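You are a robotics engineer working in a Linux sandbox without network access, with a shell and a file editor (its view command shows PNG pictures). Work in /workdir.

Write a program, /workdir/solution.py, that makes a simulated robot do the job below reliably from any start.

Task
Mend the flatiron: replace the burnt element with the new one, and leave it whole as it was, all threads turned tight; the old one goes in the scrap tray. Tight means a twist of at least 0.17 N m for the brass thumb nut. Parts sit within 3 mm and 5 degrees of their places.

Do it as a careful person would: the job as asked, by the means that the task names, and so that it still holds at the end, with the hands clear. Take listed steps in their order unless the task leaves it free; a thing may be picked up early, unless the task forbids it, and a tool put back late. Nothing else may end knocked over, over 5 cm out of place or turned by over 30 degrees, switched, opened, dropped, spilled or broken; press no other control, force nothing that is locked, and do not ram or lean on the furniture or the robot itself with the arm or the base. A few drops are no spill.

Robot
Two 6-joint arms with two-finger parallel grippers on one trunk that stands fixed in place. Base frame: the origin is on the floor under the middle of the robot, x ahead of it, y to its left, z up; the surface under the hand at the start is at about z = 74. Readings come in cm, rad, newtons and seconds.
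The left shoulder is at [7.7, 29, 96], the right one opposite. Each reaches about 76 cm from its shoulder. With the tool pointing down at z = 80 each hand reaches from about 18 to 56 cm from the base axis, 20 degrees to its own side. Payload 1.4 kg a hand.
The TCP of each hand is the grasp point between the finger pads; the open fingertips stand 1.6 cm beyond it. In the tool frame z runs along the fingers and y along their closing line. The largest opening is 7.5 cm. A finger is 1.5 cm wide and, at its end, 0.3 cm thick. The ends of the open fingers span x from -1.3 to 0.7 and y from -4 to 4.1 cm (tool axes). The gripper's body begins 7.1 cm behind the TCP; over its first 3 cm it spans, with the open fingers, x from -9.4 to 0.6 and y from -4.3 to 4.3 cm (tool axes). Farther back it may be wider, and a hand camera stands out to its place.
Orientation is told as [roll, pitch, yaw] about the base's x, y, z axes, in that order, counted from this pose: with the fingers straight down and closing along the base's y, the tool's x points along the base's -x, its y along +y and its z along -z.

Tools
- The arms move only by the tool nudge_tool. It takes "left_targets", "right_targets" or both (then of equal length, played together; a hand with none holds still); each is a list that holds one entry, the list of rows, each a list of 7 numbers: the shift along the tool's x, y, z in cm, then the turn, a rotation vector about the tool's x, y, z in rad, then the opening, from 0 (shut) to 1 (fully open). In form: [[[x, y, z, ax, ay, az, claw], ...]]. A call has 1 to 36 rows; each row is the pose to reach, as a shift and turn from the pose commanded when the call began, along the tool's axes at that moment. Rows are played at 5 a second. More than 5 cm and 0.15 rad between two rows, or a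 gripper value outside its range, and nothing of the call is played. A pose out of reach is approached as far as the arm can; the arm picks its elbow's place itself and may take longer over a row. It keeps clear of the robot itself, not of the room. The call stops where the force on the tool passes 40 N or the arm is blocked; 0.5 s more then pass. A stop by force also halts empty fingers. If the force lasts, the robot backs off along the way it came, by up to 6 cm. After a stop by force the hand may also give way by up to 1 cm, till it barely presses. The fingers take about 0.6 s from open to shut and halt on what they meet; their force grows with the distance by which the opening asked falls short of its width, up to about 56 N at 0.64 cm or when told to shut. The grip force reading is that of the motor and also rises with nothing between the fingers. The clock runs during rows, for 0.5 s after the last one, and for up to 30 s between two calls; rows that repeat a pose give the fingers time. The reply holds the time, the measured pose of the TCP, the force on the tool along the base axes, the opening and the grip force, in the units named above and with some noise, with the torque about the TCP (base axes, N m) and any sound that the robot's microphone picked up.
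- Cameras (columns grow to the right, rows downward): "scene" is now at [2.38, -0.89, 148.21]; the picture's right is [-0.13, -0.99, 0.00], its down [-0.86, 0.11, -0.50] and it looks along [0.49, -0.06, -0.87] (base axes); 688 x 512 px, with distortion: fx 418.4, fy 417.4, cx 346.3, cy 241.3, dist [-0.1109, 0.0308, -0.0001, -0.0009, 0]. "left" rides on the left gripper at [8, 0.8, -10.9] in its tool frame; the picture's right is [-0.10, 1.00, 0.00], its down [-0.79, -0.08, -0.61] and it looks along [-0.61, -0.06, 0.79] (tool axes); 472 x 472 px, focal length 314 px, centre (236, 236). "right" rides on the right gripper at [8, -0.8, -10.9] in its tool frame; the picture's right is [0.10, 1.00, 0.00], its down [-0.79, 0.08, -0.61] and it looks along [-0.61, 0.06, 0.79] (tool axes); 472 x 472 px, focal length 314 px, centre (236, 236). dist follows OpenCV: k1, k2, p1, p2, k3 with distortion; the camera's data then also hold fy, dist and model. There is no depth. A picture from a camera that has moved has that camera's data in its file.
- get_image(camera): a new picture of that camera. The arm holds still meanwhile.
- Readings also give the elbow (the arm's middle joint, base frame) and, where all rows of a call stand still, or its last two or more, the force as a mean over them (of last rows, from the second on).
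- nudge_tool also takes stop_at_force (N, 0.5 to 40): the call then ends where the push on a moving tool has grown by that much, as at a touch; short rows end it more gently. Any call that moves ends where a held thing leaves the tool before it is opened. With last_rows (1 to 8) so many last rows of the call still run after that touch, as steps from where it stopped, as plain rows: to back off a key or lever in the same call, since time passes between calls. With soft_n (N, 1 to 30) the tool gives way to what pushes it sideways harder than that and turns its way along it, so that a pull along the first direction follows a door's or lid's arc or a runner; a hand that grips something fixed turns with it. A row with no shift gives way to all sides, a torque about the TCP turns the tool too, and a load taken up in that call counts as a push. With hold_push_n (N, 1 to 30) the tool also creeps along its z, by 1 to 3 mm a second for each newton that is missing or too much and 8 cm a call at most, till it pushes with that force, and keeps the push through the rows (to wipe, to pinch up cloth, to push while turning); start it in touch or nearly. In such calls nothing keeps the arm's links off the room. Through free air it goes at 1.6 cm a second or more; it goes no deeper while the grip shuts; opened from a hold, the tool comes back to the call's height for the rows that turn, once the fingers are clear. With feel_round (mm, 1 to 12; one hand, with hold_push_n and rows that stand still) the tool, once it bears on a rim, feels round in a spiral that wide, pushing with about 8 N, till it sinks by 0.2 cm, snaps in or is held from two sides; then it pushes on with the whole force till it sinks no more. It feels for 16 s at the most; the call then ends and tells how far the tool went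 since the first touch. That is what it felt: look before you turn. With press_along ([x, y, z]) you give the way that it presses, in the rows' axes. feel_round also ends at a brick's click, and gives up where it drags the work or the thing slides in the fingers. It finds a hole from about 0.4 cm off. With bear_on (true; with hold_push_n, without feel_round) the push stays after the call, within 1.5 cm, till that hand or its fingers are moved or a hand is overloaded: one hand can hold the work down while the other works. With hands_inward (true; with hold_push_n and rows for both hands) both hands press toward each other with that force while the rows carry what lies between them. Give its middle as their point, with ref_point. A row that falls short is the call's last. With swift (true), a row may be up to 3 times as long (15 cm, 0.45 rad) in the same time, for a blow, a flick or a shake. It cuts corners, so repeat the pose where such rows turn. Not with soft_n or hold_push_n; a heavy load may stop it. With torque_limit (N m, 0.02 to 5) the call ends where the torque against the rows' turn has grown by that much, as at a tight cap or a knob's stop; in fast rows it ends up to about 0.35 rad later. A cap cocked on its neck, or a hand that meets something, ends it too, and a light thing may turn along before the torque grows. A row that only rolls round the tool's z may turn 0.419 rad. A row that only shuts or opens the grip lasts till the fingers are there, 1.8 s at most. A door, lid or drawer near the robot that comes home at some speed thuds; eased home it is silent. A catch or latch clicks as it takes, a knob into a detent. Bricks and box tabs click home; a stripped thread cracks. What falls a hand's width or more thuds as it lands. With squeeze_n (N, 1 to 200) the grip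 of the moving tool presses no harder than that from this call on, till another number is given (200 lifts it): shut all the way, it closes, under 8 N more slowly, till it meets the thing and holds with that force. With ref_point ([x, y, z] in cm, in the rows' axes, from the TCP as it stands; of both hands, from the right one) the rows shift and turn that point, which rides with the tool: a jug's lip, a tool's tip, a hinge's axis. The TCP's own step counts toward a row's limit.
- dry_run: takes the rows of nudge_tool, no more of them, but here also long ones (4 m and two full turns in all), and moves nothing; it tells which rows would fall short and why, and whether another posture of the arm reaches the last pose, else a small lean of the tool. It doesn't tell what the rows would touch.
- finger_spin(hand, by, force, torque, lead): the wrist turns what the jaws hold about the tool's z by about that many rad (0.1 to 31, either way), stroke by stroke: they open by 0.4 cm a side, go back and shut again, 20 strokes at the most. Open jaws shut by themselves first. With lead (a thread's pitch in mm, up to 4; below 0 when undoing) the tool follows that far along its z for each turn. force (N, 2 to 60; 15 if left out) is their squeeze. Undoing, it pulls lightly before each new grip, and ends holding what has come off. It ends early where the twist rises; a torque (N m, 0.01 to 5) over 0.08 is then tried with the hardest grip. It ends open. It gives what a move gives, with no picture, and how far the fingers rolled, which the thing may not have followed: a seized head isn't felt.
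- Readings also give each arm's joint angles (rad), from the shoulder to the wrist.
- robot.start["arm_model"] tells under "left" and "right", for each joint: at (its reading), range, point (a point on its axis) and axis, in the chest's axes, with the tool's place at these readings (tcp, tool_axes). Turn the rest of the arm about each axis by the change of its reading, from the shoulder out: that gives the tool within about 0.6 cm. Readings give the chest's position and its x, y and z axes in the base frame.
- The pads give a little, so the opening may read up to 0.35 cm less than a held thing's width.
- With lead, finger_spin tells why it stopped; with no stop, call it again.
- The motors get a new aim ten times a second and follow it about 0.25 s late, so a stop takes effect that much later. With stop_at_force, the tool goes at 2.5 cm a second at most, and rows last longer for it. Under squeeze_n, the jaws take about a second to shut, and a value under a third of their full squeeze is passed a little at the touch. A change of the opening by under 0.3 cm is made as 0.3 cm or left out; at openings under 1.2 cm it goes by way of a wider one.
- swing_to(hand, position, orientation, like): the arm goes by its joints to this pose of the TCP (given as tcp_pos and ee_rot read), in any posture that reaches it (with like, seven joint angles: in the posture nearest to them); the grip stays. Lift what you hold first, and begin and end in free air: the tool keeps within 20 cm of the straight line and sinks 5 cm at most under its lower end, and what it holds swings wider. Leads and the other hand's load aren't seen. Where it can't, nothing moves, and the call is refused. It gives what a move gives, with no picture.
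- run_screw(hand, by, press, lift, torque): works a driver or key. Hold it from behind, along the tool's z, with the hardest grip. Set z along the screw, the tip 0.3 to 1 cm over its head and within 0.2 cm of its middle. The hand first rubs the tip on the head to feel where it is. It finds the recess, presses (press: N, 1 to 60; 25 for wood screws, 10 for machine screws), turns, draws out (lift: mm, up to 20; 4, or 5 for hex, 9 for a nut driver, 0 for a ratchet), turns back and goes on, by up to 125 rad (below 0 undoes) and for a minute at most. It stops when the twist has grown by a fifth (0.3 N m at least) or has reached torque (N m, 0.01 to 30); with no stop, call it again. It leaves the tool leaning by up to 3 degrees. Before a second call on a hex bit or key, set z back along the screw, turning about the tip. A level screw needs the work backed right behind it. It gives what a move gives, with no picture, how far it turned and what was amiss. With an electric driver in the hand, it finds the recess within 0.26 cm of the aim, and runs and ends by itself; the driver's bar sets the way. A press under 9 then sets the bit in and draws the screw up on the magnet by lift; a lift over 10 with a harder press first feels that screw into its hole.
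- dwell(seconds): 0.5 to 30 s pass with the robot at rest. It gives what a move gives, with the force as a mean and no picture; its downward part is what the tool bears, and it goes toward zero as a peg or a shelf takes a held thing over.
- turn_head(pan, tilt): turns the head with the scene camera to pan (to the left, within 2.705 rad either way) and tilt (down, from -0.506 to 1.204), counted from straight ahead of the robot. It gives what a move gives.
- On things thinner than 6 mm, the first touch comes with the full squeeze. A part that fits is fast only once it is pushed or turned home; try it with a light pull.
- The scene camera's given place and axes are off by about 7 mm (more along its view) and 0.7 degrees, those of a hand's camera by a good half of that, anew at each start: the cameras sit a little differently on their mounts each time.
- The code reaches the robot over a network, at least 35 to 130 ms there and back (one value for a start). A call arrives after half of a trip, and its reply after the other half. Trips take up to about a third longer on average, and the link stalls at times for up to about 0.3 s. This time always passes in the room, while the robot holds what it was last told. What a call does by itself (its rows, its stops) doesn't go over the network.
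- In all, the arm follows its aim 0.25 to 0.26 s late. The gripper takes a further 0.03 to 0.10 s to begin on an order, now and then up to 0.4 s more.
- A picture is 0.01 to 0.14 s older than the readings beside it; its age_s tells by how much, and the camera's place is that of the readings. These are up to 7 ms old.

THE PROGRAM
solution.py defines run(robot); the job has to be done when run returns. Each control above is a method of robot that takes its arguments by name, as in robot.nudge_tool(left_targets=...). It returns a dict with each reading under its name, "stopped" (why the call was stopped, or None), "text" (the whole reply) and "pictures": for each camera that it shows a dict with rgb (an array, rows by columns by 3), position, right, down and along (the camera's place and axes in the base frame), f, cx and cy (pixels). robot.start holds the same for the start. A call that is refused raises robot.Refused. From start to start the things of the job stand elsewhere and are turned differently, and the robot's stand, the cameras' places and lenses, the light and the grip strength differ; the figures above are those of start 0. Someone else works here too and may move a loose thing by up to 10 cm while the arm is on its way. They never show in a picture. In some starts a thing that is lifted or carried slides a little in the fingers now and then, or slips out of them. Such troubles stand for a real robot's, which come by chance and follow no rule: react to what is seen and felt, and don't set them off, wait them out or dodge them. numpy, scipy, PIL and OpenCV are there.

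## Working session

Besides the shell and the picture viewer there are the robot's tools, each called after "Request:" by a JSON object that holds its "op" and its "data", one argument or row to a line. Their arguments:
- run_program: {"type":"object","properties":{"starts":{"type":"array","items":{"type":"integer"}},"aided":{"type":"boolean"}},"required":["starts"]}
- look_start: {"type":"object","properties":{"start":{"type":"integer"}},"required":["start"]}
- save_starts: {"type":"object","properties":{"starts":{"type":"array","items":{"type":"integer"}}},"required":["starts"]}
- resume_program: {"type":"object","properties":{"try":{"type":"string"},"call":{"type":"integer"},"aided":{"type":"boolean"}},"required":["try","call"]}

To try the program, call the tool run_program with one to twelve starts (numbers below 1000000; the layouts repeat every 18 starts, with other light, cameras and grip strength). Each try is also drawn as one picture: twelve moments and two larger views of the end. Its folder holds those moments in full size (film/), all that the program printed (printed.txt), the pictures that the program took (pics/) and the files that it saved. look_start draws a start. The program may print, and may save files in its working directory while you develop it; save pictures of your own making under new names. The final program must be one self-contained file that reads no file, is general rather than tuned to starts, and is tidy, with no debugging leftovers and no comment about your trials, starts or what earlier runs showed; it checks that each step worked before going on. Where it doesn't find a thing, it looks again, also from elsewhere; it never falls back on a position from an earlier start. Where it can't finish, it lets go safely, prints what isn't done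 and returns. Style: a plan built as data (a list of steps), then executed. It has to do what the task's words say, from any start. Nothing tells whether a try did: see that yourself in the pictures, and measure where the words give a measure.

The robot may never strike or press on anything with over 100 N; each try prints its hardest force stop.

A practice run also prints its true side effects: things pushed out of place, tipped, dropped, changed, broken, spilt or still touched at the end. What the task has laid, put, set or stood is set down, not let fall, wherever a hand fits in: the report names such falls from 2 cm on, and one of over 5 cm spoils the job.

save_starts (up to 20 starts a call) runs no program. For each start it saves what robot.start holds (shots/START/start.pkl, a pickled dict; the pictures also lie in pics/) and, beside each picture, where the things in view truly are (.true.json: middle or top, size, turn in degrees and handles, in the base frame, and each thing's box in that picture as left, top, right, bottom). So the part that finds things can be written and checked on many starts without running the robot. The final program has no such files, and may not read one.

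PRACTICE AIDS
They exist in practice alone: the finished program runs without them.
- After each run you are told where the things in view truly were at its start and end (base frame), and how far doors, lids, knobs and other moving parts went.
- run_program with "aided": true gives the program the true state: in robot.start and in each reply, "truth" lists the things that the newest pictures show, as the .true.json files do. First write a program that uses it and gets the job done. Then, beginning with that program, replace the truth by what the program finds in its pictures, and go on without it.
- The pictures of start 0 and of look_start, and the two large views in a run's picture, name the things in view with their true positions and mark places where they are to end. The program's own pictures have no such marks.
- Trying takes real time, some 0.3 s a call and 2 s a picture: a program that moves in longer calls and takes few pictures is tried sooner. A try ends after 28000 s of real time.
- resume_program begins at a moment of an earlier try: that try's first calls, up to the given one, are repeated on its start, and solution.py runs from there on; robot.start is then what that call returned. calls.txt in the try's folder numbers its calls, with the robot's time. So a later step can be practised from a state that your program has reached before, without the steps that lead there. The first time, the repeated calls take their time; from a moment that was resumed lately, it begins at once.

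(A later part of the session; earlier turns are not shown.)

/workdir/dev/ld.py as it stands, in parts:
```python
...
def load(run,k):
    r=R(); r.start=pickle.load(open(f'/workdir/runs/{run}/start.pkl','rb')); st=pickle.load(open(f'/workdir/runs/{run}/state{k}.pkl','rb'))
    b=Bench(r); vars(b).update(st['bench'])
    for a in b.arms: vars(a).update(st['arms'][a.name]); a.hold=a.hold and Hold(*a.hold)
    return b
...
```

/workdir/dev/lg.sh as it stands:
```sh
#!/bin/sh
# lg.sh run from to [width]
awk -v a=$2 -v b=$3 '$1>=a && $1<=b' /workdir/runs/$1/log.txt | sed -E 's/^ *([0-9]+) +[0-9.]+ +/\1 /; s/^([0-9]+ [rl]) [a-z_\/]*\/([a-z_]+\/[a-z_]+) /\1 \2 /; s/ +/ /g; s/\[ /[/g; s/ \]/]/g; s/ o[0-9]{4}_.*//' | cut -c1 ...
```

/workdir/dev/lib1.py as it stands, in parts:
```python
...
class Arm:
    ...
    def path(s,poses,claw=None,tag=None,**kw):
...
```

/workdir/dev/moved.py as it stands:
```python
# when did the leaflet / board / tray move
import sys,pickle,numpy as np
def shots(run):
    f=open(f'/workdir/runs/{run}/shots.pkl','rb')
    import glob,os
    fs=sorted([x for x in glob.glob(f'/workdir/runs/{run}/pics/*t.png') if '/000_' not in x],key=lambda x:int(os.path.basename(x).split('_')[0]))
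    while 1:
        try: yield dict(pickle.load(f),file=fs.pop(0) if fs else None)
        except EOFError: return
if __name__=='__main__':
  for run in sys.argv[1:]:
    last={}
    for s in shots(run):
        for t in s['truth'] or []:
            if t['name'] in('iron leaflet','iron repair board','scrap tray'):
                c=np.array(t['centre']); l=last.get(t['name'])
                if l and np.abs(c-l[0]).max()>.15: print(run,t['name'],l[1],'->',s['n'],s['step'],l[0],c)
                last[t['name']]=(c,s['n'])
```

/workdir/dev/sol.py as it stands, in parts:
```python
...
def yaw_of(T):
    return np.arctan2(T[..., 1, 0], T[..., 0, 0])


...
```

Request:
{"op": "run_program", "data": {
  "starts": [54,55,56,57,61,62,67,68,69,71],
  "aided": true
}}

```text
start 54: the program ran to its end; ended at 1288 s after 1028 calls; force stops 0; side effects: none; picture: runs/021_start54/film.png
truly, at the start (base frame, cm): soleplate middle [40.8, -5.1, 80.9], turned -92.0 degrees; new element middle [43.9, -39.2, 76.6], turned -91.0 degrees; chrome cover middle [40.8, -5.1, 78.0], turned -92.0 degrees; red heat knob middle [40.8, -4.1, 80.9], turned -92.0 degrees; black iron handle middle [40.8, -3.9, 82.9], turned -92.0 degrees; brass thumb nut middle [40.9, 0.6, 86.3], turned -92.0 degrees; brass thumb nut middle [40.7, -8.8, 86.3], turned -92.0 degrees; scrap top [43.5, 20.1, 75.3], turned -91.0 degrees; iron repair board middle [34.2, -8.8, 74.8], turned -91.0 degrees; scrap tray middle [43.5, 20.1, 76.3], turned -91.0 degrees; iron leaflet middle [59.9, -9.1, 87.3], turned -91.0 degrees
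truly, at the end (base frame, cm): soleplate middle [40.7, -5.1, 80.9], turned -92.0 degrees; chrome cover middle [40.7, -5.0, 78.0], turned -92.0 degrees; red heat knob middle [40.6, -4.3, 80.9], turned -92.0 degrees; black iron handle middle [40.7, -3.9, 82.9], turned -92.0 degrees; brass thumb nut middle [40.9, 0.6, 86.3], turned -65.0 degrees; brass thumb nut middle [40.6, -8.8, 86.3], turned -65.0 degrees; burnt element middle [43.6, 19.9, 76.2], turned -91.0 degrees; scrap top [43.5, 20.1, 75.3], turned -91.0 degrees; scrap tray middle [43.5, 20.1, 76.3], turned -91.0 degrees; iron repair board middle [34.2, -8.8, 74.8], turned -91.0 degrees
Couldn't inspect the iron: the knob doesn't sit right.
The iron is mended.

start 55: the program ran to its end; ended at 1222 s after 936 calls; force stops 0; side effects: none; picture: runs/021_start55/film.png
truly, at the start (base frame, cm): soleplate middle [35.2, -12.1, 80.9], turned -50.0 degrees; new element middle [51.2, -46.2, 76.6], turned -87.0 degrees; chrome cover middle [35.2, -12.1, 78.0], turned -50.0 degrees; red heat knob middle [34.6, -11.4, 80.9], turned -50.0 degrees; black iron handle middle [34.4, -11.2, 82.9], turned -50.0 degrees; brass thumb nut middle [31.5, -7.8, 86.3], turned -50.0 degrees; brass thumb nut middle [37.6, -15.0, 86.3], turned -50.0 degrees; scrap top [46.9, 12.9, 75.3], turned -87.0 degrees; iron repair board middle [39.5, -16.5, 74.8], turned -87.0 degrees; scrap tray middle [46.9, 12.9, 76.3], turned -87.0 degrees; iron leaflet middle [65.2, -15.1, 87.3], turned -87.0 degrees
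truly, at the end (base frame, cm): soleplate middle [34.9, -11.9, 80.9], turned -49.0 degrees; chrome cover middle [34.9, -12.0, 78.0], turned -50.0 degrees; red heat knob middle [34.1, -11.2, 80.9], turned -49.0 degrees; black iron handle middle [34.1, -11.0, 82.9], turned -49.0 degrees; brass thumb nut middle [31.2, -7.6, 86.3], turned -53.0 degrees; brass thumb nut middle [37.3, -14.7, 86.3], turned -30.0 degrees; burnt element middle [47.1, 12.9, 76.2], turned -86.0 degrees; scrap top [47.0, 12.9, 75.3], turned -87.0 degrees; iron repair board middle [39.5, -16.5, 74.8], turned -87.0 degrees; scrap tray middle [47.0, 12.9, 76.3], turned -87.0 degrees
The iron is mended.

start 56: the program ran to its end; ended at 1609 s after 1210 calls; force stops 0; side effects: none; picture: runs/021_start56/film.png
truly, at the start (base frame, cm): soleplate middle [38.6, -1.7, 80.9], turned -89.0 degrees; new element middle [44.7, -38.4, 76.6], turned -89.0 degrees; chrome cover middle [38.6, -1.7, 78.0], turned -89.0 degrees; red heat knob middle [38.5, -0.8, 80.9], turned -89.0 degrees; black iron handle middle [38.5, -0.5, 82.9], turned -89.0 degrees; brass thumb nut middle [38.5, 3.9, 86.3], turned -89.0 degrees; brass thumb nut middle [38.6, -5.5, 86.3], turned -89.0 degrees; scrap top [42.3, 20.9, 75.3], turned -89.0 degrees; scrap tray middle [42.3, 20.9, 76.3], turned -89.0 degrees; iron repair board middle [34.0, -8.3, 74.8], turned -89.0 degrees; iron leaflet middle [59.7, -7.7, 87.3], turned -89.0 degrees
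truly, at the end (base frame, cm): soleplate middle [38.2, -1.4, 80.9], turned -89.0 degrees; chrome cover middle [38.3, -1.5, 78.0], turned -89.0 degrees; red heat knob middle [38.2, -0.6, 80.9], turned -89.0 degrees; black iron handle middle [38.2, -0.3, 82.9], turned -89.0 degrees; brass thumb nut middle [38.1, 4.2, 86.3], turned -33.0 degrees; brass thumb nut middle [38.3, -5.2, 86.3], turned -86.0 degrees; burnt element middle [42.3, 20.9, 76.2], turned -89.0 degrees; scrap top [42.3, 20.9, 75.3], turned -89.0 degrees; scrap tray middle [42.3, 20.9, 76.3], turned -89.0 degrees; iron repair board middle [34.0, -8.3, 74.8], turned -89.0 degrees
Couldn't take off the plate: the right hand is held up.
Couldn't tighten the front nut: the front nut is not to be seen.
Couldn't tighten the front nut: the fingers missed the front nut.
Couldn't tighten the front nut: the right hand has no free way.
Couldn't tighten the front nut: the front nut isn't as it was put.
The iron is mended.

start 57: the program ran to its end; ended at 1390 s after 1089 calls; force stops 0; side effects: none; picture: runs/021_start57/film.png
truly, at the start (base frame, cm): soleplate middle [41.1, -1.8, 80.9], turned -86.0 degrees; new element middle [55.8, -37.3, 76.6], turned -87.0 degrees; chrome cover middle [41.1, -1.8, 78.0], turned -86.0 degrees; red heat knob middle [41.0, -0.9, 80.9], turned -86.0 degrees; black iron handle middle [41.0, -0.6, 82.9], turned -86.0 degrees; brass thumb nut middle [40.7, 3.8, 86.3], turned -86.0 degrees; brass thumb nut middle [41.3, -5.6, 86.3], turned -86.0 degrees; scrap top [51.9, 21.9, 75.3], turned -87.0 degrees; iron repair board middle [44.3, -7.5, 74.8], turned -87.0 degrees; scrap tray middle [51.9, 21.9, 76.3], turned -87.0 degrees; iron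 leaflet middle [70.0, -6.3, 87.3], turned -87.0 degrees
truly, at the end (base frame, cm): soleplate middle [41.0, -1.4, 80.9], turned -86.0 degrees; chrome cover middle [41.1, -1.4, 78.0], turned -86.0 degrees; red heat knob middle [41.0, -0.6, 80.9], turned -86.0 degrees; black iron handle middle [41.0, -0.2, 82.9], turned -86.0 degrees; brass thumb nut middle [40.7, 4.2, 86.3], turned -66.0 degrees; brass thumb nut middle [41.3, -5.2, 86.3], turned -1.0 degrees; burnt element middle [52.4, 22.0, 76.2], turned -87.0 degrees; scrap top [51.9, 21.9, 75.3], turned -87.0 degrees; scrap tray middle [51.9, 21.9, 76.3], turned -87.0 degrees
The iron is mended.

start 61: the program ran to its end; ended at 1320 s after 1014 calls; force stops 0; side effects: none; picture: runs/021_start61/film.png
truly, at the start (base frame, cm): soleplate middle [49.0, -13.0, 80.9], turned -84.0 degrees; new element middle [58.4, -47.9, 76.6], turned -90.0 degrees; chrome cover middle [49.0, -13.0, 78.0], turned -84.0 degrees; red heat knob middle [49.0, -12.1, 80.9], turned -84.0 degrees; black iron handle middle [48.9, -11.9, 82.9], turned -84.0 degrees; brass thumb nut middle [48.5, -7.5, 86.3], turned -84.0 degrees; brass thumb nut middle [49.4, -16.8, 86.3], turned -84.0 degrees; scrap top [57.2, 11.4, 75.3], turned -90.0 degrees; iron repair board middle [48.3, -17.6, 74.8], turned -90.0 degrees; scrap tray middle [57.2, 11.4, 76.3], turned -90.0 degrees
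truly, at the end (base frame, cm): soleplate middle [49.1, -13.1, 80.9], turned -84.0 degrees; chrome cover middle [49.2, -13.2, 78.0], turned -84.0 degrees; red heat knob middle [49.1, -12.1, 80.9], turned -85.0 degrees; black iron handle middle [49.1, -11.9, 82.9], turned -84.0 degrees; brass thumb nut middle [48.5, -7.6, 86.3], turned -73.0 degrees; brass thumb nut middle [49.5, -16.9, 86.3], turned 86.0 degrees; burnt element middle [57.3, 11.4, 76.2], turned -91.0 degrees; scrap top [57.2, 11.4, 75.3], turned -90.0 degrees; iron repair board middle [48.3, -17.6, 74.8], turned -90.0 degrees
The iron is mended.

start 62: the program ran to its end; ended at 1762 s after 1315 calls; force stops 0; side effects: none; picture: runs/021_start62/film.png
truly, at the start (base frame, cm): soleplate middle [45.9, 2.5, 80.9], turned -98.0 degrees; new element middle [47.0, -32.7, 76.6], turned -94.0 degrees; chrome cover middle [45.9, 2.5, 78.0], turned -98.0 degrees; red heat knob middle [46.1, 3.4, 80.9], turned -98.0 degrees; black iron handle middle [46.1, 3.6, 82.9], turned -98.0 degrees; brass thumb nut middle [46.7, 8.0, 86.3], turned -98.0 degrees; brass thumb nut middle [45.4, -1.3, 86.3], turned -98.0 degrees; scrap top [50.6, 26.5, 75.3], turned -94.0 degrees; iron repair board middle [39.3, -1.7, 74.8], turned -94.0 degrees; scrap tray middle [50.6, 26.5, 76.3], turned -94.0 degrees; iron leaflet middle [65.0, -3.7, 87.3], turned -94.0 degrees
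truly, at the end (base frame, cm): soleplate middle [45.8, 2.6, 80.9], turned -98.0 degrees; chrome cover middle [45.8, 2.5, 78.0], turned -98.0 degrees; red heat knob middle [45.9, 3.4, 80.9], turned -97.0 degrees; black iron handle middle [45.9, 3.7, 82.9], turned -98.0 degrees; brass thumb nut middle [46.6, 8.2, 86.3], turned -131.0 degrees; brass thumb nut middle [45.3, -1.2, 86.3], turned -58.0 degrees; burnt element middle [50.7, 26.7, 76.2], turned -94.0 degrees; scrap top [50.6, 26.5, 75.3], turned -94.0 degrees; scrap tray middle [50.6, 26.5, 76.3], turned -94.0 degrees
Couldn't put on the handle: the handle has been moved.
Couldn't tighten the front nut: the front nut is not to be seen.
Couldn't tighten the front nut: the fingers missed the front nut.
Couldn't tighten the front nut: the front nut is not to be seen.
Couldn't tighten the front nut: the fingers missed the front nut.
Couldn't tighten the front nut: the front nut has been moved.
The iron is mended.

start 67: the program ran to its end; ended at 970 s after 727 calls; force stops 0; side effects: none; picture: runs/021_start67/film.png
truly, at the start (base frame, cm): soleplate middle [38.3, -8.5, 80.9], turned -104.0 degrees; new element middle [46.8, -44.3, 76.6], turned -91.0 degrees; chrome cover middle [38.3, -8.5, 78.0], turned -104.0 degrees; red heat knob middle [38.5, -7.6, 80.9], turned -104.0 degrees; black iron handle middle [38.6, -7.4, 82.9], turned -104.0 degrees; brass thumb nut middle [39.7, -3.1, 86.3], turned -104.0 degrees; brass thumb nut middle [37.4, -12.2, 86.3], turned -104.0 degrees; scrap top [47.2, 15.0, 75.3], turned -91.0 degrees; iron repair board middle [37.5, -13.8, 74.8], turned -91.0 degrees; scrap tray middle [47.2, 15.0, 76.3], turned -91.0 degrees; iron leaflet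 middle [63.2, -14.4, 87.3], turned -91.0 degrees
truly, at the end (base frame, cm): soleplate middle [33.2, -15.2, 80.9], turned -93.0 degrees; new element middle [33.2, -15.2, 76.6], turned -93.0 degrees; chrome cover middle [33.3, -15.1, 78.0], turned -93.0 degrees; red heat knob middle [33.3, -14.3, 80.9], turned -93.0 degrees; black iron handle middle [33.3, -14.0, 82.9], turned -93.0 degrees; brass thumb nut middle [42.2, 3.1, 76.1], turned -138.0 degrees; brass thumb nut middle [38.0, -32.1, 75.7], turned -83.0 degrees; burnt element middle [29.4, 8.7, 75.8], turned -118.0 degrees; scrap top [47.3, 15.0, 75.3], turned -91.0 degrees; iron repair board middle [37.5, -13.8, 74.8], turned -91.0 degrees; scrap tray middle [47.3, 15.0, 76.3], turned -91.0 degrees
Couldn't tighten the rear nut: the fingers missed the rear nut.
Couldn't tighten the rear nut: the fingers missed the rear nut.
Couldn't tighten the rear nut: the fingers missed the rear nut.
Couldn't tighten the rear nut: the fingers missed the rear nut.
Couldn't tighten the rear nut: the fingers missed the rear nut.
Couldn't tighten the rear nut: the fingers missed the rear nut.
Couldn't tighten the rear nut: the fingers missed the rear nut.
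Couldn't tighten the rear nut: the fingers missed the rear nut.
Not done: tighten the rear nut; scrap the burnt element; lay the nut over; tighten the front nut; put the iron back; inspect the iron; draw the hands back.

start 68: the program ran to its end; ended at 1458 s after 1131 calls; force stops 0; side effects: none; picture: runs/021_start68/film.png
truly, at the start (base frame, cm): soleplate middle [42.7, -3.7, 80.9], turned -140.0 degrees; new element middle [26.8, -38.0, 76.6], turned -138.0 degrees; chrome cover middle [42.7, -3.7, 78.0], turned -140.0 degrees; red heat knob middle [43.4, -3.1, 80.9], turned -140.0 degrees; black iron handle middle [43.6, -2.9, 82.9], turned -140.0 degrees; brass thumb nut middle [47.0, 0.0, 86.3], turned -140.0 degrees; brass thumb nut middle [39.8, -6.1, 86.3], turned -140.0 degrees; scrap top [70.3, 2.2, 75.3], turned -138.0 degrees; iron repair board middle [42.7, -10.4, 74.8], turned -138.0 degrees; iron leaflet middle [59.8, -29.5, 87.3], turned -138.0 degrees
truly, at the end (base frame, cm): soleplate middle [42.6, -3.8, 80.9], turned -140.0 degrees; chrome cover middle [42.6, -3.8, 78.0], turned -140.0 degrees; red heat knob middle [43.4, -3.0, 80.9], turned -140.0 degrees; black iron handle middle [43.6, -3.0, 82.9], turned -140.0 degrees; brass thumb nut middle [46.9, -0.1, 86.3], turned -147.0 degrees; brass thumb nut middle [39.8, -6.2, 86.3], turned -94.0 degrees; burnt element middle [70.5, 2.4, 76.2], turned 42.0 degrees; scrap top [70.3, 2.2, 75.3], turned -138.0 degrees; iron leaflet middle [59.8, -29.5, 87.3], turned -138.0 degrees; iron repair board middle [42.7, -10.4, 74.8], turned -138.0 degrees
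Couldn't scrap the burnt element: the burnt element doesn't come to rest in its place.
Couldn't scrap the burnt element: the burnt element doesn't come to rest in its place.
The iron is mended.

start 69: the program ran to its end; ended at 1224 s after 937 calls; force stops 0; side effects: none; picture: runs/021_start69/film.png
truly, at the start (base frame, cm): soleplate middle [46.3, -3.3, 80.9], turned -102.0 degrees; new element middle [50.0, -39.1, 76.6], turned -95.0 degrees; chrome cover middle [46.3, -3.3, 78.0], turned -102.0 degrees; red heat knob middle [46.5, -2.4, 80.9], turned -102.0 degrees; black iron handle middle [46.6, -2.2, 82.9], turned -102.0 degrees; brass thumb nut middle [47.5, 2.2, 86.3], turned -102.0 degrees; brass thumb nut middle [45.6, -7.0, 86.3], turned -102.0 degrees; scrap top [54.1, 20.1, 75.3], turned -95.0 degrees; iron repair board middle [42.6, -8.0, 74.8], turned -95.0 degrees; scrap tray middle [54.1, 20.1, 76.3], turned -95.0 degrees
truly, at the end (base frame, cm): soleplate middle [46.2, -3.2, 80.9], turned -101.0 degrees; chrome cover middle [46.2, -3.3, 78.0], turned -101.0 degrees; red heat knob middle [46.4, -2.2, 80.9], turned -101.0 degrees; black iron handle middle [46.3, -2.0, 82.9], turned -101.0 degrees; brass thumb nut middle [47.3, 2.4, 86.3], turned -58.0 degrees; brass thumb nut middle [45.4, -6.9, 86.3], turned -153.0 degrees; burnt element middle [54.4, 19.9, 76.2], turned -95.0 degrees; scrap top [54.1, 20.1, 75.3], turned -95.0 degrees; scrap tray middle [54.1, 20.1, 76.3], turned -95.0 degrees; iron repair board middle [42.6, -8.0, 74.8], turned -95.0 degrees
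The iron is mended.

start 71: the program ran to its end; ended at 1396 s after 1072 calls; force stops 0; side effects: none; picture: runs/021_start71/film.png
truly, at the start (base frame, cm): soleplate middle [48.0, -12.2, 80.9], turned -81.0 degrees; new element middle [61.1, -47.6, 76.6], turned -91.0 degrees; chrome cover middle [48.0, -12.2, 78.0], turned -81.0 degrees; red heat knob middle [47.9, -11.2, 80.9], turned -81.0 degrees; black iron handle middle [47.8, -11.0, 82.9], turned -81.0 degrees; brass thumb nut middle [47.2, -6.6, 86.3], turned -81.0 degrees; brass thumb nut middle [48.6, -15.9, 86.3], turned -81.0 degrees; scrap top [61.5, 11.7, 75.3], turned -91.0 degrees; iron repair board middle [51.8, -17.1, 74.8], turned -91.0 degrees; scrap tray middle [61.5, 11.7, 76.3], turned -91.0 degrees
truly, at the end (base frame, cm): soleplate middle [47.9, -12.3, 80.9], turned -81.0 degrees; chrome cover middle [48.0, -12.2, 78.0], turned -81.0 degrees; red heat knob middle [47.8, -11.3, 80.9], turned -81.0 degrees; black iron handle middle [47.8, -11.1, 82.9], turned -81.0 degrees; brass thumb nut middle [47.0, -6.8, 86.3], turned -77.0 degrees; brass thumb nut middle [48.6, -16.0, 86.3], turned -87.0 degrees; burnt element middle [62.1, 11.7, 76.2], turned -91.0 degrees; scrap top [61.6, 11.7, 75.3], turned -91.0 degrees; iron repair board middle [51.8, -17.1, 74.8], turned -91.0 degrees
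The iron is mended.
```

```bash
cd /workdir; python - <<'E'
import sys; sys.path.insert(0,'dev')
from ld import *
last=None
for s in shots('021_start67'):
    for t in s['truth'] or []:
        if 'nut' in t['name'] and t['centre'][1]>-8 and t['centre'][2]<80:
            k=(t['centre'],t['tilt'])
            if k!=last: print(s['n'],s['step'],s['held'],k, 'prev seen',globals().get('pn'))
            last=k; pn=s['n']
b=load('021_start67',19); print({k:(v[:2,3],round(np.degrees(yaw_of(v)))) for k,v in b.spots.items()})
E
grep -E "STEP" runs/021_start67/log.txt | awk '{printf "%s:%s ", $4,$1}'; echo; grep -E "SEE rear nut|TROUBLE" runs/021_start67/log.txt | head -5 | cut -c1-220
```

```text
639 tighten the rear nut None ([42.2, 3.1, 76.1], 90) prev seen None
{'new element': (array([ 45.4 , -45.02]), -92), 'soleplate': (array([ 32.32, -15.62]), -92), 'plate': (array([27.68,  7.41]), -119), 'cover': (array([ 27.21, -47.  ]), -131), 'handle': (array([ 46.25, -19.9 ]), -79), 'knob': (array([46.47, -6.48]), -80), 'front nut': (array([ 36.72, -32.5 ]), -126), 'rear nut': (array([ 23.93, -30.76]), 177)}
0:0 1:4 2:5 3:80 4:94 5:94 6:124 7:201 8:279 9:302 10:325 11:351 12:380 13:380 14:426 15:444 16:491 17:539 18:586 19:617 26:725 
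 620  779.2 SEE rear nut True [23.85 -30.84 74.66 y177.7 t[ 0.2 -0.4]] d [-0.07 -0.11  0.01][-0. -0. -0.] score [0.78 0.48 0.45] share [0.88 0.83 0.45 0.88 0.88] view [1. 1. 1. 1. 1.] 0.0s o0620_see_rear_nut
 641  805.3 TROUBLE the fingers missed the rear nut
 653  827.8 TROUBLE the fingers missed the rear nut
 665  850.3 TROUBLE the fingers missed the rear nut
 677  872.9 TROUBLE the fingers missed the rear nut
```

```bash
cd /workdir; sh dev/lg.sh 021_start67 620 646 210 | grep -v -E " T (new|chrome|red|black|iron|scrap|burnt|therm|dark)" | sed -E 's/score \[[^]]*\]//'; grep -E "T brass" runs/021_start67/log.txt | awk '$1>270 && $1<280' | tail -2
```

```text
620 SEE rear nut True [23.85 -30.84 74.66 y177.7 t[0.2 -0.4]] d [-0.07 -0.11 0.01][-0. -0. -0.]  share [0.88 0.83 0.45 0.88 0.88] view [1. 1. 1. 1. 1.] 0.0s
620 T brass thumb nut [25.4, -30.4, 75.7] -159.0 0 [74.9, 76.5]
620 T brass thumb nut [38.0, -32.1, 75.7] -83.0 0 [74.9, 76.5]
621 r glide/steer 1 [23.96 -30.90 81.34 y87.7 t[-0.1 0.5]] lag [-0.14 0.13 -0.05][0.3 0. 0.4] F [1.1, -0.4, 0.1] tw 0.02 g 3.84 0.2
622 r glide/steer 3 [24.06 -30.97 79.26 y87.7 t[-0. 0.3]] lag [0. 0.04 0.13][0.2 -0.1 0.4] F [-1.0, -0.7, -0.1] tw 0.01 g 3.84 0.1
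623 r glide/steer 3 [23.97 -30.94 76.78 y87.5 t[0.1 0.3]] lag [0.11 -0.05 0.1][0.2 -0.4 0.3] F [0.1, 0.3, -0.2] tw -0.01 g 3.84 0.0
624 r grip/set_fingers 1 [23.83 -30.96 76.70 y87.4 t[-0.3 0.5]] lag [-0.03 -0.07 0.03][0.3 -0.1 0.1] F [-0.4, 0.5, 1.3] tw -0.03 g 2.37 41.2
625 r take/lift 1 [23.72 -30.96 76.82 y87.3 t[-0.5 0.4]] lag [-0.11 0. -0.19][-0. 0.2 -0.] F [-0.6, 0.3, -1.5] tw 0.01 g 2.37 41.5
626 r glide/steer 2 [23.63 -30.92 78.24 y87.4 t[-0.6 0.5]] lag [-0.25 0.04 -0.21][-0. 0.4 0.] F [0.0, 0.3, -0.2] tw 0.0 g 2.37 41.7
627 r glide/steer 2 [23.95 -30.94 79.69 y87.6 t[-0.1 0.6]] lag [-0.13 0.06 -0.22][0.2 0.2 0.3] F [1.0, 0.1, -2.1] tw 0.02 g 2.37 41.3
628 GRASP rear nut d [-0.16 0.05 -0.01][-0. -0.1 0.] nom [-0.05 0.05 -0.11][-0.1 -0.2 -0.3] share [0.69 0.69 0.49 0.46 0.65 0.56 0.69 0.66 0.28 0.46 0.62 0.5 0.22 0.23 0.22 0.21 0.21 0.27] [23.85 -30.89 77.62 y
628 T brass thumb nut [25.4, -30.4, 78.7] -159.0 0 [77.9, 79.5]
628 T brass thumb nut [38.0, -32.1, 75.7] -83.0 0 [74.9, 76.5]
629 r travel/swing 16 [32.43 -10.26 92.63 y176.1 t[-0.1 0.4]] lag [0.08 -0.22 0.02][0.2 -0. -0.5] F [-2.1, -1.3, -0.1] tw -0.02 g 2.37 41.3
630 GRASP rear nut d [-0.01 -0.01 -0.01][-0. -0.1 0.] nom [-0.06 0.05 -0.12][-0.1 -0.3 -0.3] share [0.86] [32.33 -10.17 90.62 y-93.5 t[-0.1 -0.6]]
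630 T brass thumb nut [33.3, -9.9, 91.8] -70.0 1 [91.0, 92.7]
630 T brass thumb nut [38.0, -32.1, 75.7] -83.0 0 [74.9, 76.5]
630 SEE soleplate True [32.00 -15.55 74.90 y-93.0 t[-0. -0.3]] d [-0.1 0.07 -0.06][0.1 0. 0.1]  share [0.91 0.9 0.46 0.91 0.9] view [1. 1. 1. 1. 1.] 0.5s
630 T soleplate [33.2, -15.3, 80.9] -93.0 0 [74.9, 86.9]
631 r glide/steer 2 [32.45 -10.03 91.18 y176.5 t[0.2 0.4]] lag [0.12 -0.11 0.21][0.3 -0.4 -0.3] F [0.2, 0.9, 0.9] tw -0.02 g 2.37 41.4
632 r glide/steer 2 [32.25 -10.02 89.33 y176.8 t[-0.4 0.1]] lag [0.13 -0.15 0.18][0.2 -0.3 -0.2] F [0.1, 0.7, 0.0] tw 0.0 g 2.37 41.7
633 r dab/steer 4 [32.13 -9.92 88.48 y176.8 t[-0.4 0.1]] lag [0.01 -0.08 0.61][0. -0.2 -0.1] F [-0.6, -0.1, 5.0] tw -0.05 g 2.37 41.1
634 GRASP rear nut d [0.02 0.01 -0.01][-0. 0. -0.] nom [-0.04 0.05 -0.13][-0.1 -0.3 -0.3] share [0.54 0.57 0.52 0.49 0.56 0.52 0.24 0.19 0.27 0.49 0.55 0.52 0.33 0.33 0.36 0.32 0.33 0.43] [32.03 -9.90 86.41 y-9
634 T brass thumb nut [33.0, -9.6, 87.7] -69.0 0 [86.9, 88.5]
634 T brass thumb nut [38.0, -32.1, 75.7] -83.0 0 [74.9, 76.5]
634 DEPTH rear nut 0.52 [-0.02 -0.26 0.88 y0.2 t[-0. 0.1]]
634 T soleplate [33.2, -15.3, 80.9] -93.0 0 [74.9, 86.9]
634 T brass thumb nut [33.0, -9.6, 87.7] -69.0 0 [86.9, 88.5]
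634 T brass thumb nut [38.0, -32.1, 75.7] -83.0 0 [74.9, 76.5]
635 r grip/set_fingers 1 [32.12 -9.92 88.49 y176.8 t[-0.1 0.3]] lag [0.01 -0.08 0.61][0.2 -0.4 -0.1] F [-1.1, -0.2, 3.0] tw -0.02 g 2.43 15.0
636 r stroke/turn_wrist 3 [32.30 -9.93 88.53 y120.4 t[-0.1 0.4]] lag [0.01 0.01 0.27][0. 0.1 0.6] F [0.8, -0.4, 3.4] tw 0.03 g 2.43 14.4
637 r wind_back/set_fingers 1 [32.23 -9.97 88.37 y120.1 t[-0.2 0.3]] lag [-0.06 -0.03 0.11][-0. 0.2 0.3] F [0.7, -0.3, 0.6] tw 0.03 g 3.81 0.2
638 r wind_back/turn_wrist 10 [32.31 -10.05 88.18 y-45.9 t[-0.2 0.1]] lag [0.02 -0.11 -0.09][-0.2 0.2 -0.6] F [0.0, 0.7, 1.0] tw -0.02 g 3.81 0.0
639 WIND rear nut 5.84 [32.03 -15.51 74.90 y-93.3 t[-0. -0.3]] [0.76 0.82]
639 T soleplate [33.2, -15.3, 80.9] -93.0 0 [74.9, 86.9]
639 T brass thumb nut [42.2, 3.1, 76.1] -138.0 90 [74.6, 77.6]
639 T brass thumb nut [38.0, -32.1, 75.7] -83.0 0 [74.9, 76.5]
640 r grip/set_fingers 1 [32.25 -9.92 88.21 y-45.2 t[-0.1 0.6]] lag [-0.04 0.02 -0.06][0.2 0.1 0.2] F [0.2, -0.8, -0.3] tw -0.04 g 0.54 13.3
641 r grip/set_fingers 1 [32.25 -9.92 88.21 y-45.2 t[-0.1 0.6]] lag [-0.04 0.02 -0.06][0.2 0.1 0.1] F [0.3, 0.2, 0.2] tw -0.01 g 3.84 0.0
641 TROUBLE the fingers missed the rear nut
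641 RECOVER
641 T soleplate [33.2, -15.3, 80.9] -93.0 0 [74.9, 86.9]
641 T brass thumb nut [42.2, 3.1, 76.1] -138.0 90 [74.6, 77.6]
641 T brass thumb nut [38.0, -32.1, 75.7] -83.0 0 [74.9, 76.5]
642 r withdraw/travel 2 [32.08 -10.10 90.51 y-45.3 t[-0.4 0.3]] lag [-0.21 -0.16 -0.4][-0. 0.4 0.1] F [0.2, 1.1, 0.1] tw 0.02 g 3.84 0.0
643 r travel/swing 24 [26.97 -41.82 99.89 y152.0 t[8.9 -4.4]] lag [-0.03 0.18 -0.11][0.1 -0.3 0.7] F [-0.8, 0.1, -0.3] tw 0.04 g 3.84 0.1
646 r travel/swing 24 [32.29 -10.23 92.75 y-46.0 t[-0.1 0.4]] lag [-0.05 -0.33 -0.01][0. 0.2 -0.7] F [-1.0, -1.0, -0.2] tw -0.01 g 3.84 0.0
 275  401.5       T brass thumb nut [25.4, -30.4, 75.7] -159.0 0 [74.9, 76.5]
 275  401.5       T brass thumb nut [38.0, -32.1, 75.7] -83.0 0 [74.9, 76.5]
```

```bash
cd /workdir; ls; ls dev dev/src; wc -l dev/src/*; cat dev/src/70_handling.py
```

```text
dev
pics
runs
shots
solution.py
start0
view
dev:
aimerr.py
ba2.py
ba3.py
build.sh
c1.py
cal3_004_start0.pkl
cal3_004_start2.pkl
cal_004_start0.pkl
cal_004_start2.pkl
dbg.py
dense.py
dims.pkl
dims.py
dims2.py
e1.py
e10.py
e11.py
e12.py
e13.py
e2.py
e3.py
e4.py
e5.py
e6.py
e7.py
e8.py
e9.py
ed.py
fingers.pkl
fingers.py
fingers2.py
fitk.py
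kp.py
lay.py
ld.py
lg.sh
lib0.py
lib1.py
lows.py
m_016_start18.pkl
m_016_start19.pkl
m_016_start21.pkl
m_016_start29.pkl
m_016_start31.pkl
m_016_start33.pkl
mk.py
mock.sh
mont.py
moved.py
obs_004_start0.pkl
obs_004_start2.pkl
ortho.py
pics_016_start18.pkl
pics_016_start19.pkl
pics_016_start21.pkl
pics_016_start29.pkl
pics_016_start31.pkl
pics_016_start33.pkl
rel.py
sfm.py
sfm_004_start0.pkl
sfm_004_start2.pkl
short.sh
sol.py
src
src_019
src_020
src_021
t1.py
t2.py
t20.py
t21.py
t22.py
t23.py
t24.py
t25.py
t26.py
t27.py
t28.py
t3.py
t4.py
t5.py
t6.py
t7.py
t8.py
taps.py
tight.py
truth_table.py
views.pkl
vis.py
x_016_start18.pkl
x_016_start19.pkl
x_016_start21.pkl
x_016_start29.pkl
x_016_start31.pkl
x_016_start33.pkl
x_tumble.py

dev/src:
00_head.py
10_geometry.py
20_shapes.py
25_parts.py
30_vision.py
40_arm.py
45_calibration.py
50_bench.py
60_looking.py
70_handling.py
80_plan.py
   20 dev/src/00_head.py
   87 dev/src/10_geometry.py
  106 dev/src/20_shapes.py
  105 dev/src/25_parts.py
  155 dev/src/30_vision.py
  203 dev/src/40_arm.py
   79 dev/src/45_calibration.py
  253 dev/src/50_bench.py
  245 dev/src/60_looking.py
  289 dev/src/70_handling.py
  193 dev/src/80_plan.py
 1735 total


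# ---------------------------------------------------------------------------------- handling

def over(bench, name, tool):
    """A tool pose raised till the fingers are clear of the thing that a part belongs to."""
    root = bench.root(name)
    top = bench.places[root][2, 3] + BULK[root][-1].top
    return raised(tool, max(top + 3.6 - tool[2, 3], 4.5))


def reach_for(bench, arm, name, hold):
    """Set the fingers round a part, after a last look from just above it."""
    root = bench.root(name)
    expected, arm.opening = bench.places[root], hold.opening
    travel(bench, arm, over(bench, name, bench.pose_of(name) @ hold.tool))
    if not glance(bench, arm, root):
        locate(bench, arm, root)
        if apart(bench.places[root], expected) > 2:
            raise Trouble(f"the {root} has been moved")
        travel(bench, arm, over(bench, name, bench.pose_of(name) @ hold.tool))
    tool = bench.pose_of(name) @ hold.tool
    arm.glide(over(bench, name, tool), 0.35)
    arm.glide(tool)


def grip(arm, name, hold, squeeze=45):
    arm.set_fingers(0, squeeze)
    if abs(arm.gap - hold.width) > 0.4:
        arm.set_fingers(hold.opening)
        raise Trouble(f"the fingers missed the {name}")


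def lift(bench, arm, name, hold):
    """Raise a gripped part off the board or off the studs."""
    rise = ENTRY[name] + 2.2 if bench.carrier.get(name) == "soleplate" else 3.
    arm.origin = bench.places.get(name)
    bench.detach(name)
    arm.held, arm.hold, arm.grasp = name, hold, inverse(arm.pose) @ bench.places[name]
    arm.grasp = flat(y=-point(arm.grasp, *hold.spot)[1]) @ arm.grasp
    goal, weight = raised(arm.pose, rise), sum(WEIGHT[member] for member in [name, *bench.riders(name)])
    arm.follow([raised(arm.pose, 0.3)] * int(1 + weight / 2), load=weight)
    arm.glide(goal, 0.6)


def take(bench, arm, name, hold):
    reach_for(bench, arm, name, hold)
    grip(arm, name, hold, 200 if name == "soleplate" else 45)
    lift(bench, arm, name, hold)
    return check_grasp(bench, arm)


def lower(arm, place, axis, slack):
    """Bring the held thing down along an axis till it stands, within `slack` of the height of a place."""
    def height():
        return axis @ point(arm.pose @ arm.grasp - place, *arm.hold.spot)

    stalls = 0
    while height() > -slack - 0.5 and stalls < 8:
        before = height()
        drop = 0.7 if stalls else np.clip(before - 0.2, 0.7, 1.6)
        arm.steer(pose((before - drop) * axis) @ place @ inverse(arm.grasp), pace=0.6)
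        if before - height() > 0.3 * drop and arm.pressure < 0.95:
            stalls = 0
        elif height() < slack:
            return
        else:
            stalls += 1
            arm.jiggle(0.3 + 0.06 * stalls, stalls)
    raise Trouble(f"the {arm.held} doesn't come to rest in its place")


def let_go(bench, arm):
    """Open the fingers without dragging the thing, and rise clear of it."""
    name = arm.held
    arm.follow([arm.pose] * int(1 + arm.load / 2), load=0.)
    if name not in bench.carrier:
        bench.places[name] = arm.pose @ arm.grasp
    arm.held = None
    arm.set_fingers(arm.hold.opening)
    arm.glide(over(bench, name, arm.pose), 0.6)


def set_down(bench, arm, place):
    travel(bench, arm, raised(place @ inverse(arm.grasp), 2.2))
    check_grasp(bench, arm)
    lower(arm, place, vec(0, 0, 1), 0.8)
    let_go(bench, arm)


def move(bench, name, place):
    """Bring a loose thing to a place with one grip, and see that it is there."""
    ends = np.array([bench.places[name], place])
    ease = grip_eases(bench, name, ends).min(1)
    arm, hold = grips(bench, name)[np.argmax(ease + bench.random.normal(0, 0.05, len(ease)))]
    if hold_ease(bench, arm, name, hold, ends).min() < -1.5:
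        raise Trouble(f"no hand can move the {name}")
    take(bench, arm, name, hold)
    set_down(bench, arm, place)
    if name in NUTS or not glance(bench, arm, name):
        locate(bench, arm, name)
    if apart(bench.places[name], place) > 1.5 or not upright(inverse(place) @ bench.places[name]):
        raise Trouble(f"the {name} isn't as it was put")


def carry(bench, name, goal, lie=np.eye(4)):
    """Bring a loose thing to a goal; if no grip serves both ends, it stops at a free spot in this `lie`."""
    if name in ROUND and upright(bench.places[name]):
        alike = bench.places[name] @ flat(yaw=np.arange(24) * np.pi / 12)
        bench.places[name] = alike[move_eases(bench, name, [goal], alike).argmax()]
    direct = move_eases(bench, name, [bench.places[name]], goal[None]).max()
    if direct < 0.3:
        stops = free_spots(bench, name) @ lie
        ease = move_eases(bench, name, [bench.places[name], goal], stops)
        if ease.min(0).max() > direct + 0.1:
            move(bench, name, stops[np.argmax(ease.min(0) + 0.05 * ease.max(0) - 0.005 * apart(stops, goal))])
    move(bench, name, goal)


def lay_aside(bench, name):
    """Bring a loose part to its spot. A nut that has tumbled is first turned upright, from one lie to the next."""
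    while name in NUTS and not upright(bench.places[name]):
        now = np.abs(tilt_of(NUT_LIES) - tilt_of(bench.places[name])).argmin()
        spots = free_spots(bench, name)
        ease = np.min([grip_eases(bench, name, spots @ lie) for lie in NUT_LIES[[now, now - 1]]], axis=0).max(0)
        spot = spots[np.argmax(ease - 0.02 * apart(spots, bench.spots[name]))]
        carry(bench, name, spot @ NUT_LIES[now - 1], NUT_LIES[now])
    carry(bench, name, spot_for(bench, name))


def depth_on_studs(bench, arm):
    """How far the held part has gone down past the tips of the studs or the shaft."""
    part = inverse(bench.places["soleplate"] @ SEATS[arm.held]) @ arm.pose @ arm.grasp
    return ENTRY[arm.held] - max(point(part, x)[2] for x in ([0] if arm.held in ROUND else STUDS))


def sight_shaft(seat, picture):
    """The knob's seat as the tip of the shaft shows it, for the thermostat has play."""
    tip = [Prism(disc(0, 0, 0.3), ENTRY["knob"], ENTRY["knob"])]
    trials = [fit(tip, seat, [picture], [0.3, 0.3, 1e-3, 1e-4, 1e-4, 1e-4], (2, 2, 1.5, 1.5), seat @ flat(x, y))
              for x, y in itertools.product((0, -0.12, 0.12), repeat=2)]
    shifts = [point(inverse(seat) @ T) for T, share, in_view in trials if share * in_view > 0.7]
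    return seat @ pose(np.median(shifts, axis=0)) if shifts else seat


def sight_seat(bench, arm):
    """Hover over the iron and see where the held part's seat is. A wide part has to go aside for that."""
    def seat():
        return bench.places["soleplate"] @ SEATS[name]

    def hover():
        height = ENTRY[name] + 1.5 * arm.hold.width if name in ROUND else STUD_TOP + 2.5 - SEATS[name][2, 3]
        travel(bench, arm, seat() @ flat(z=height) @ inverse(arm.grasp))
        return without_held(bench, arm, check_grasp(bench, arm))

    name = arm.held
    picture = hover()
    if name in (*ROUND, "handle") and recognise(bench, "soleplate", [picture], 1.5, 0.12):
        return sight_shaft(seat(), picture) if name == "knob" else seat()
    if not recognise(bench, "soleplate", views(bench, arm, "soleplate", 2, 0.5), 4, 0.2):
        bench.lost = arm, "soleplate"
        raise Trouble("the iron isn't where it was")
    hover()
    return seat()


def dab(bench, arm, seat):
    """Try to start the held part over a seat; tells where it came down and whether it went on."""
    target = seat @ flat(z=ENTRY[arm.held]) @ inverse(arm.grasp)
    arm.glide(raised(target, 0.4), 0.09)
    hover = arm.aim
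    arm.steer(raised(target, -0.9), pace=0.35)
    check_grasp(bench, arm)
    landing = arm.pose @ arm.grasp
    if depth_on_studs(bench, arm) < 0.45:
        arm.jiggle(0.3, bench.random.uniform(0, np.pi), 2)
        check_grasp(bench, arm)
    if depth_on_studs(bench, arm) > 0.45:
        return arm.pose @ arm.grasp, True
    arm.follow(line(arm.aim, raised(hover, 0.4), 1.))
    check_grasp(bench, arm)
    return landing, False


def catch_chance(misses):
    return 0.85 * np.exp(-(np.linalg.norm(misses, axis=-1) / 0.15) ** 4)


def thread_on(bench, name):
    """Fetch a part and dab it on the tips, each time where it is likeliest to go on; gives its seat as felt."""
    arm, hold = bench.right, HOLDS[name][0]
    if hold_ease(bench, arm, name, hold, bench.places[name]) < -0.1 or not upright(bench.places[name]):
        lay_aside(bench, name)
    take(bench, arm, name, hold)
    offsets = np.array(list(itertools.product(np.linspace(-0.4, 0.4, 21), repeat=2)))
    odds, drift = np.exp(-(offsets ** 2).sum(1) / 0.02), np.zeros(2)
    for _ in range(4):
        seat, odds = sight_seat(bench, arm), np.sqrt(odds)
        for _ in range(5):
            best = offsets[np.argmax(catch_chance(offsets[:, None] - offsets) @ odds)]
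            landing, went_on = dab(bench, arm, seat @ flat(*best - drift))
            landed = point(inverse(seat) @ landing)[:2]
            if went_on:
                return seat @ flat(*landed)
            odds *= 1 - catch_chance(offsets - landed)
            drift += 0.5 * (landed - best)
    raise Trouble(f"the {name} doesn't go on")


# -------------------------------------------------------------------------------------- nuts

SWEEP, TIGHT, WRIST_SPRING = 1.7, 0.33, 7.2


def nut_hold(bench, name, turn):
    """The hold on a nut with the wrist turned so far from its middle."""
    nut = bench.pose_of(name)
    heading = np.arctan2(*(nut[:3, 3] - bench.right.base[:3, 3])[1::-1])
    return NUT_HOLDS[0]._replace(yaw=heading + turn - yaw_of(nut))


def wrist_turn(bench, name):
    return wrap(yaw_of(bench.right.aim) - yaw_of(bench.pose_of(name) @ nut_hold(bench, name, 0).tool))


def turn_wrist(bench, name, end):
    start = wrist_turn(bench, name)
    first, *aims = (bench.pose_of(name) @ nut_hold(bench, name, turn).tool
                    for turn in np.linspace(start, end, int(abs(end - start) / 0.35) + 2))
    bench.right.follow(line(bench.right.aim, first, 2.)[:-1] + aims, swift=True)


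def turns_out(bench, name):
    return (bench.seats[name] - SEATS[name])[2, 3] / PITCH


def stroke(bench, name, end, squeeze):
    """Grip a nut and turn it as far as the wrist goes."""
    grip(bench.right, name, NUT_HOLDS[0], squeeze)
    turns = turns_out(bench, name) + 0.99 * (end - wrist_turn(bench, name)) / (2 * np.pi)
    bench.seats[name] = raised(SEATS[name], np.clip(PITCH * turns, 0, THREAD))
    turn_wrist(bench, name, end)


def wind_back(bench, name, end):
    """Let a nut go, turn the wrist back, and see whether the iron has shifted."""
    arm = bench.right
    arm.set_fingers(NUT_HOLDS[0].opening)
    turn_wrist(bench, name, end)
    place, share, _ = fit(bench.shape("soleplate"), bench.places["soleplate"], [arm.photograph()],
                          [0.1, 0.1, 1e-3, 1e-4, 1e-4, 0.02], (12, 8, 6, 4, 3, 2))
    if share > 0.5:
        bench.places["soleplate"] = place


def comes_away(arm):
    """Try a gripped nut with a light pull."""
    start = arm.pose
    for _ in range(2):
        arm.follow(line(arm.aim, raised(arm.aim, 0.7), 0.4))
        if arm.pressure < -0.9:
            break
    return arm.pose[2, 3] - start[2, 3] > 0.7


def unscrew(bench, name):
    arm = bench.right
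    reach_for(bench, arm, name, nut_hold(bench, name, -SWEEP))
    for _ in range(20):
        stroke(bench, name, SWEEP, 25)
        if turns_out(bench, name) > THREAD / PITCH - 0.01 and comes_away(arm):
            bench.seats[name] = inverse(bench.places["soleplate"]) @ arm.pose @ inverse(NUT_HOLDS[0].tool)
            return lift(bench, arm, name, NUT_HOLDS[0])
        wind_back(bench, name, -SWEEP)
    raise Trouble(f"the {name} doesn't come off")


def turn_tight(bench, name):
    """Bear on a nut, so that the iron stays, and turn it in small steps; tells whether it got tight."""
    arm = bench.right
    grip(arm, name, NUT_HOLDS[0], 200)
    arm.follow(line(arm.aim, raised(arm.pose, -1.3), 0.7))
    twists = [0., 0.]
    while np.mean(twists[-2:]) < TIGHT and wrist_turn(bench, name) > -SWEEP:
        step = np.clip(0.5 * (TIGHT + 0.03 - max(twists[-2:])), 0.03, 0.13)
        arm.follow([stepped(arm.aim, vec(0, 0, 0, 0, 0, -step))])
        twists.append((arm.twist + WRIST_SPRING * step_between(arm.aim, arm.pose)[5]) / 2)
    arm.follow(line(arm.aim, arm.pose, 0.7))
    return np.mean(twists[-2:]) >= TIGHT
```

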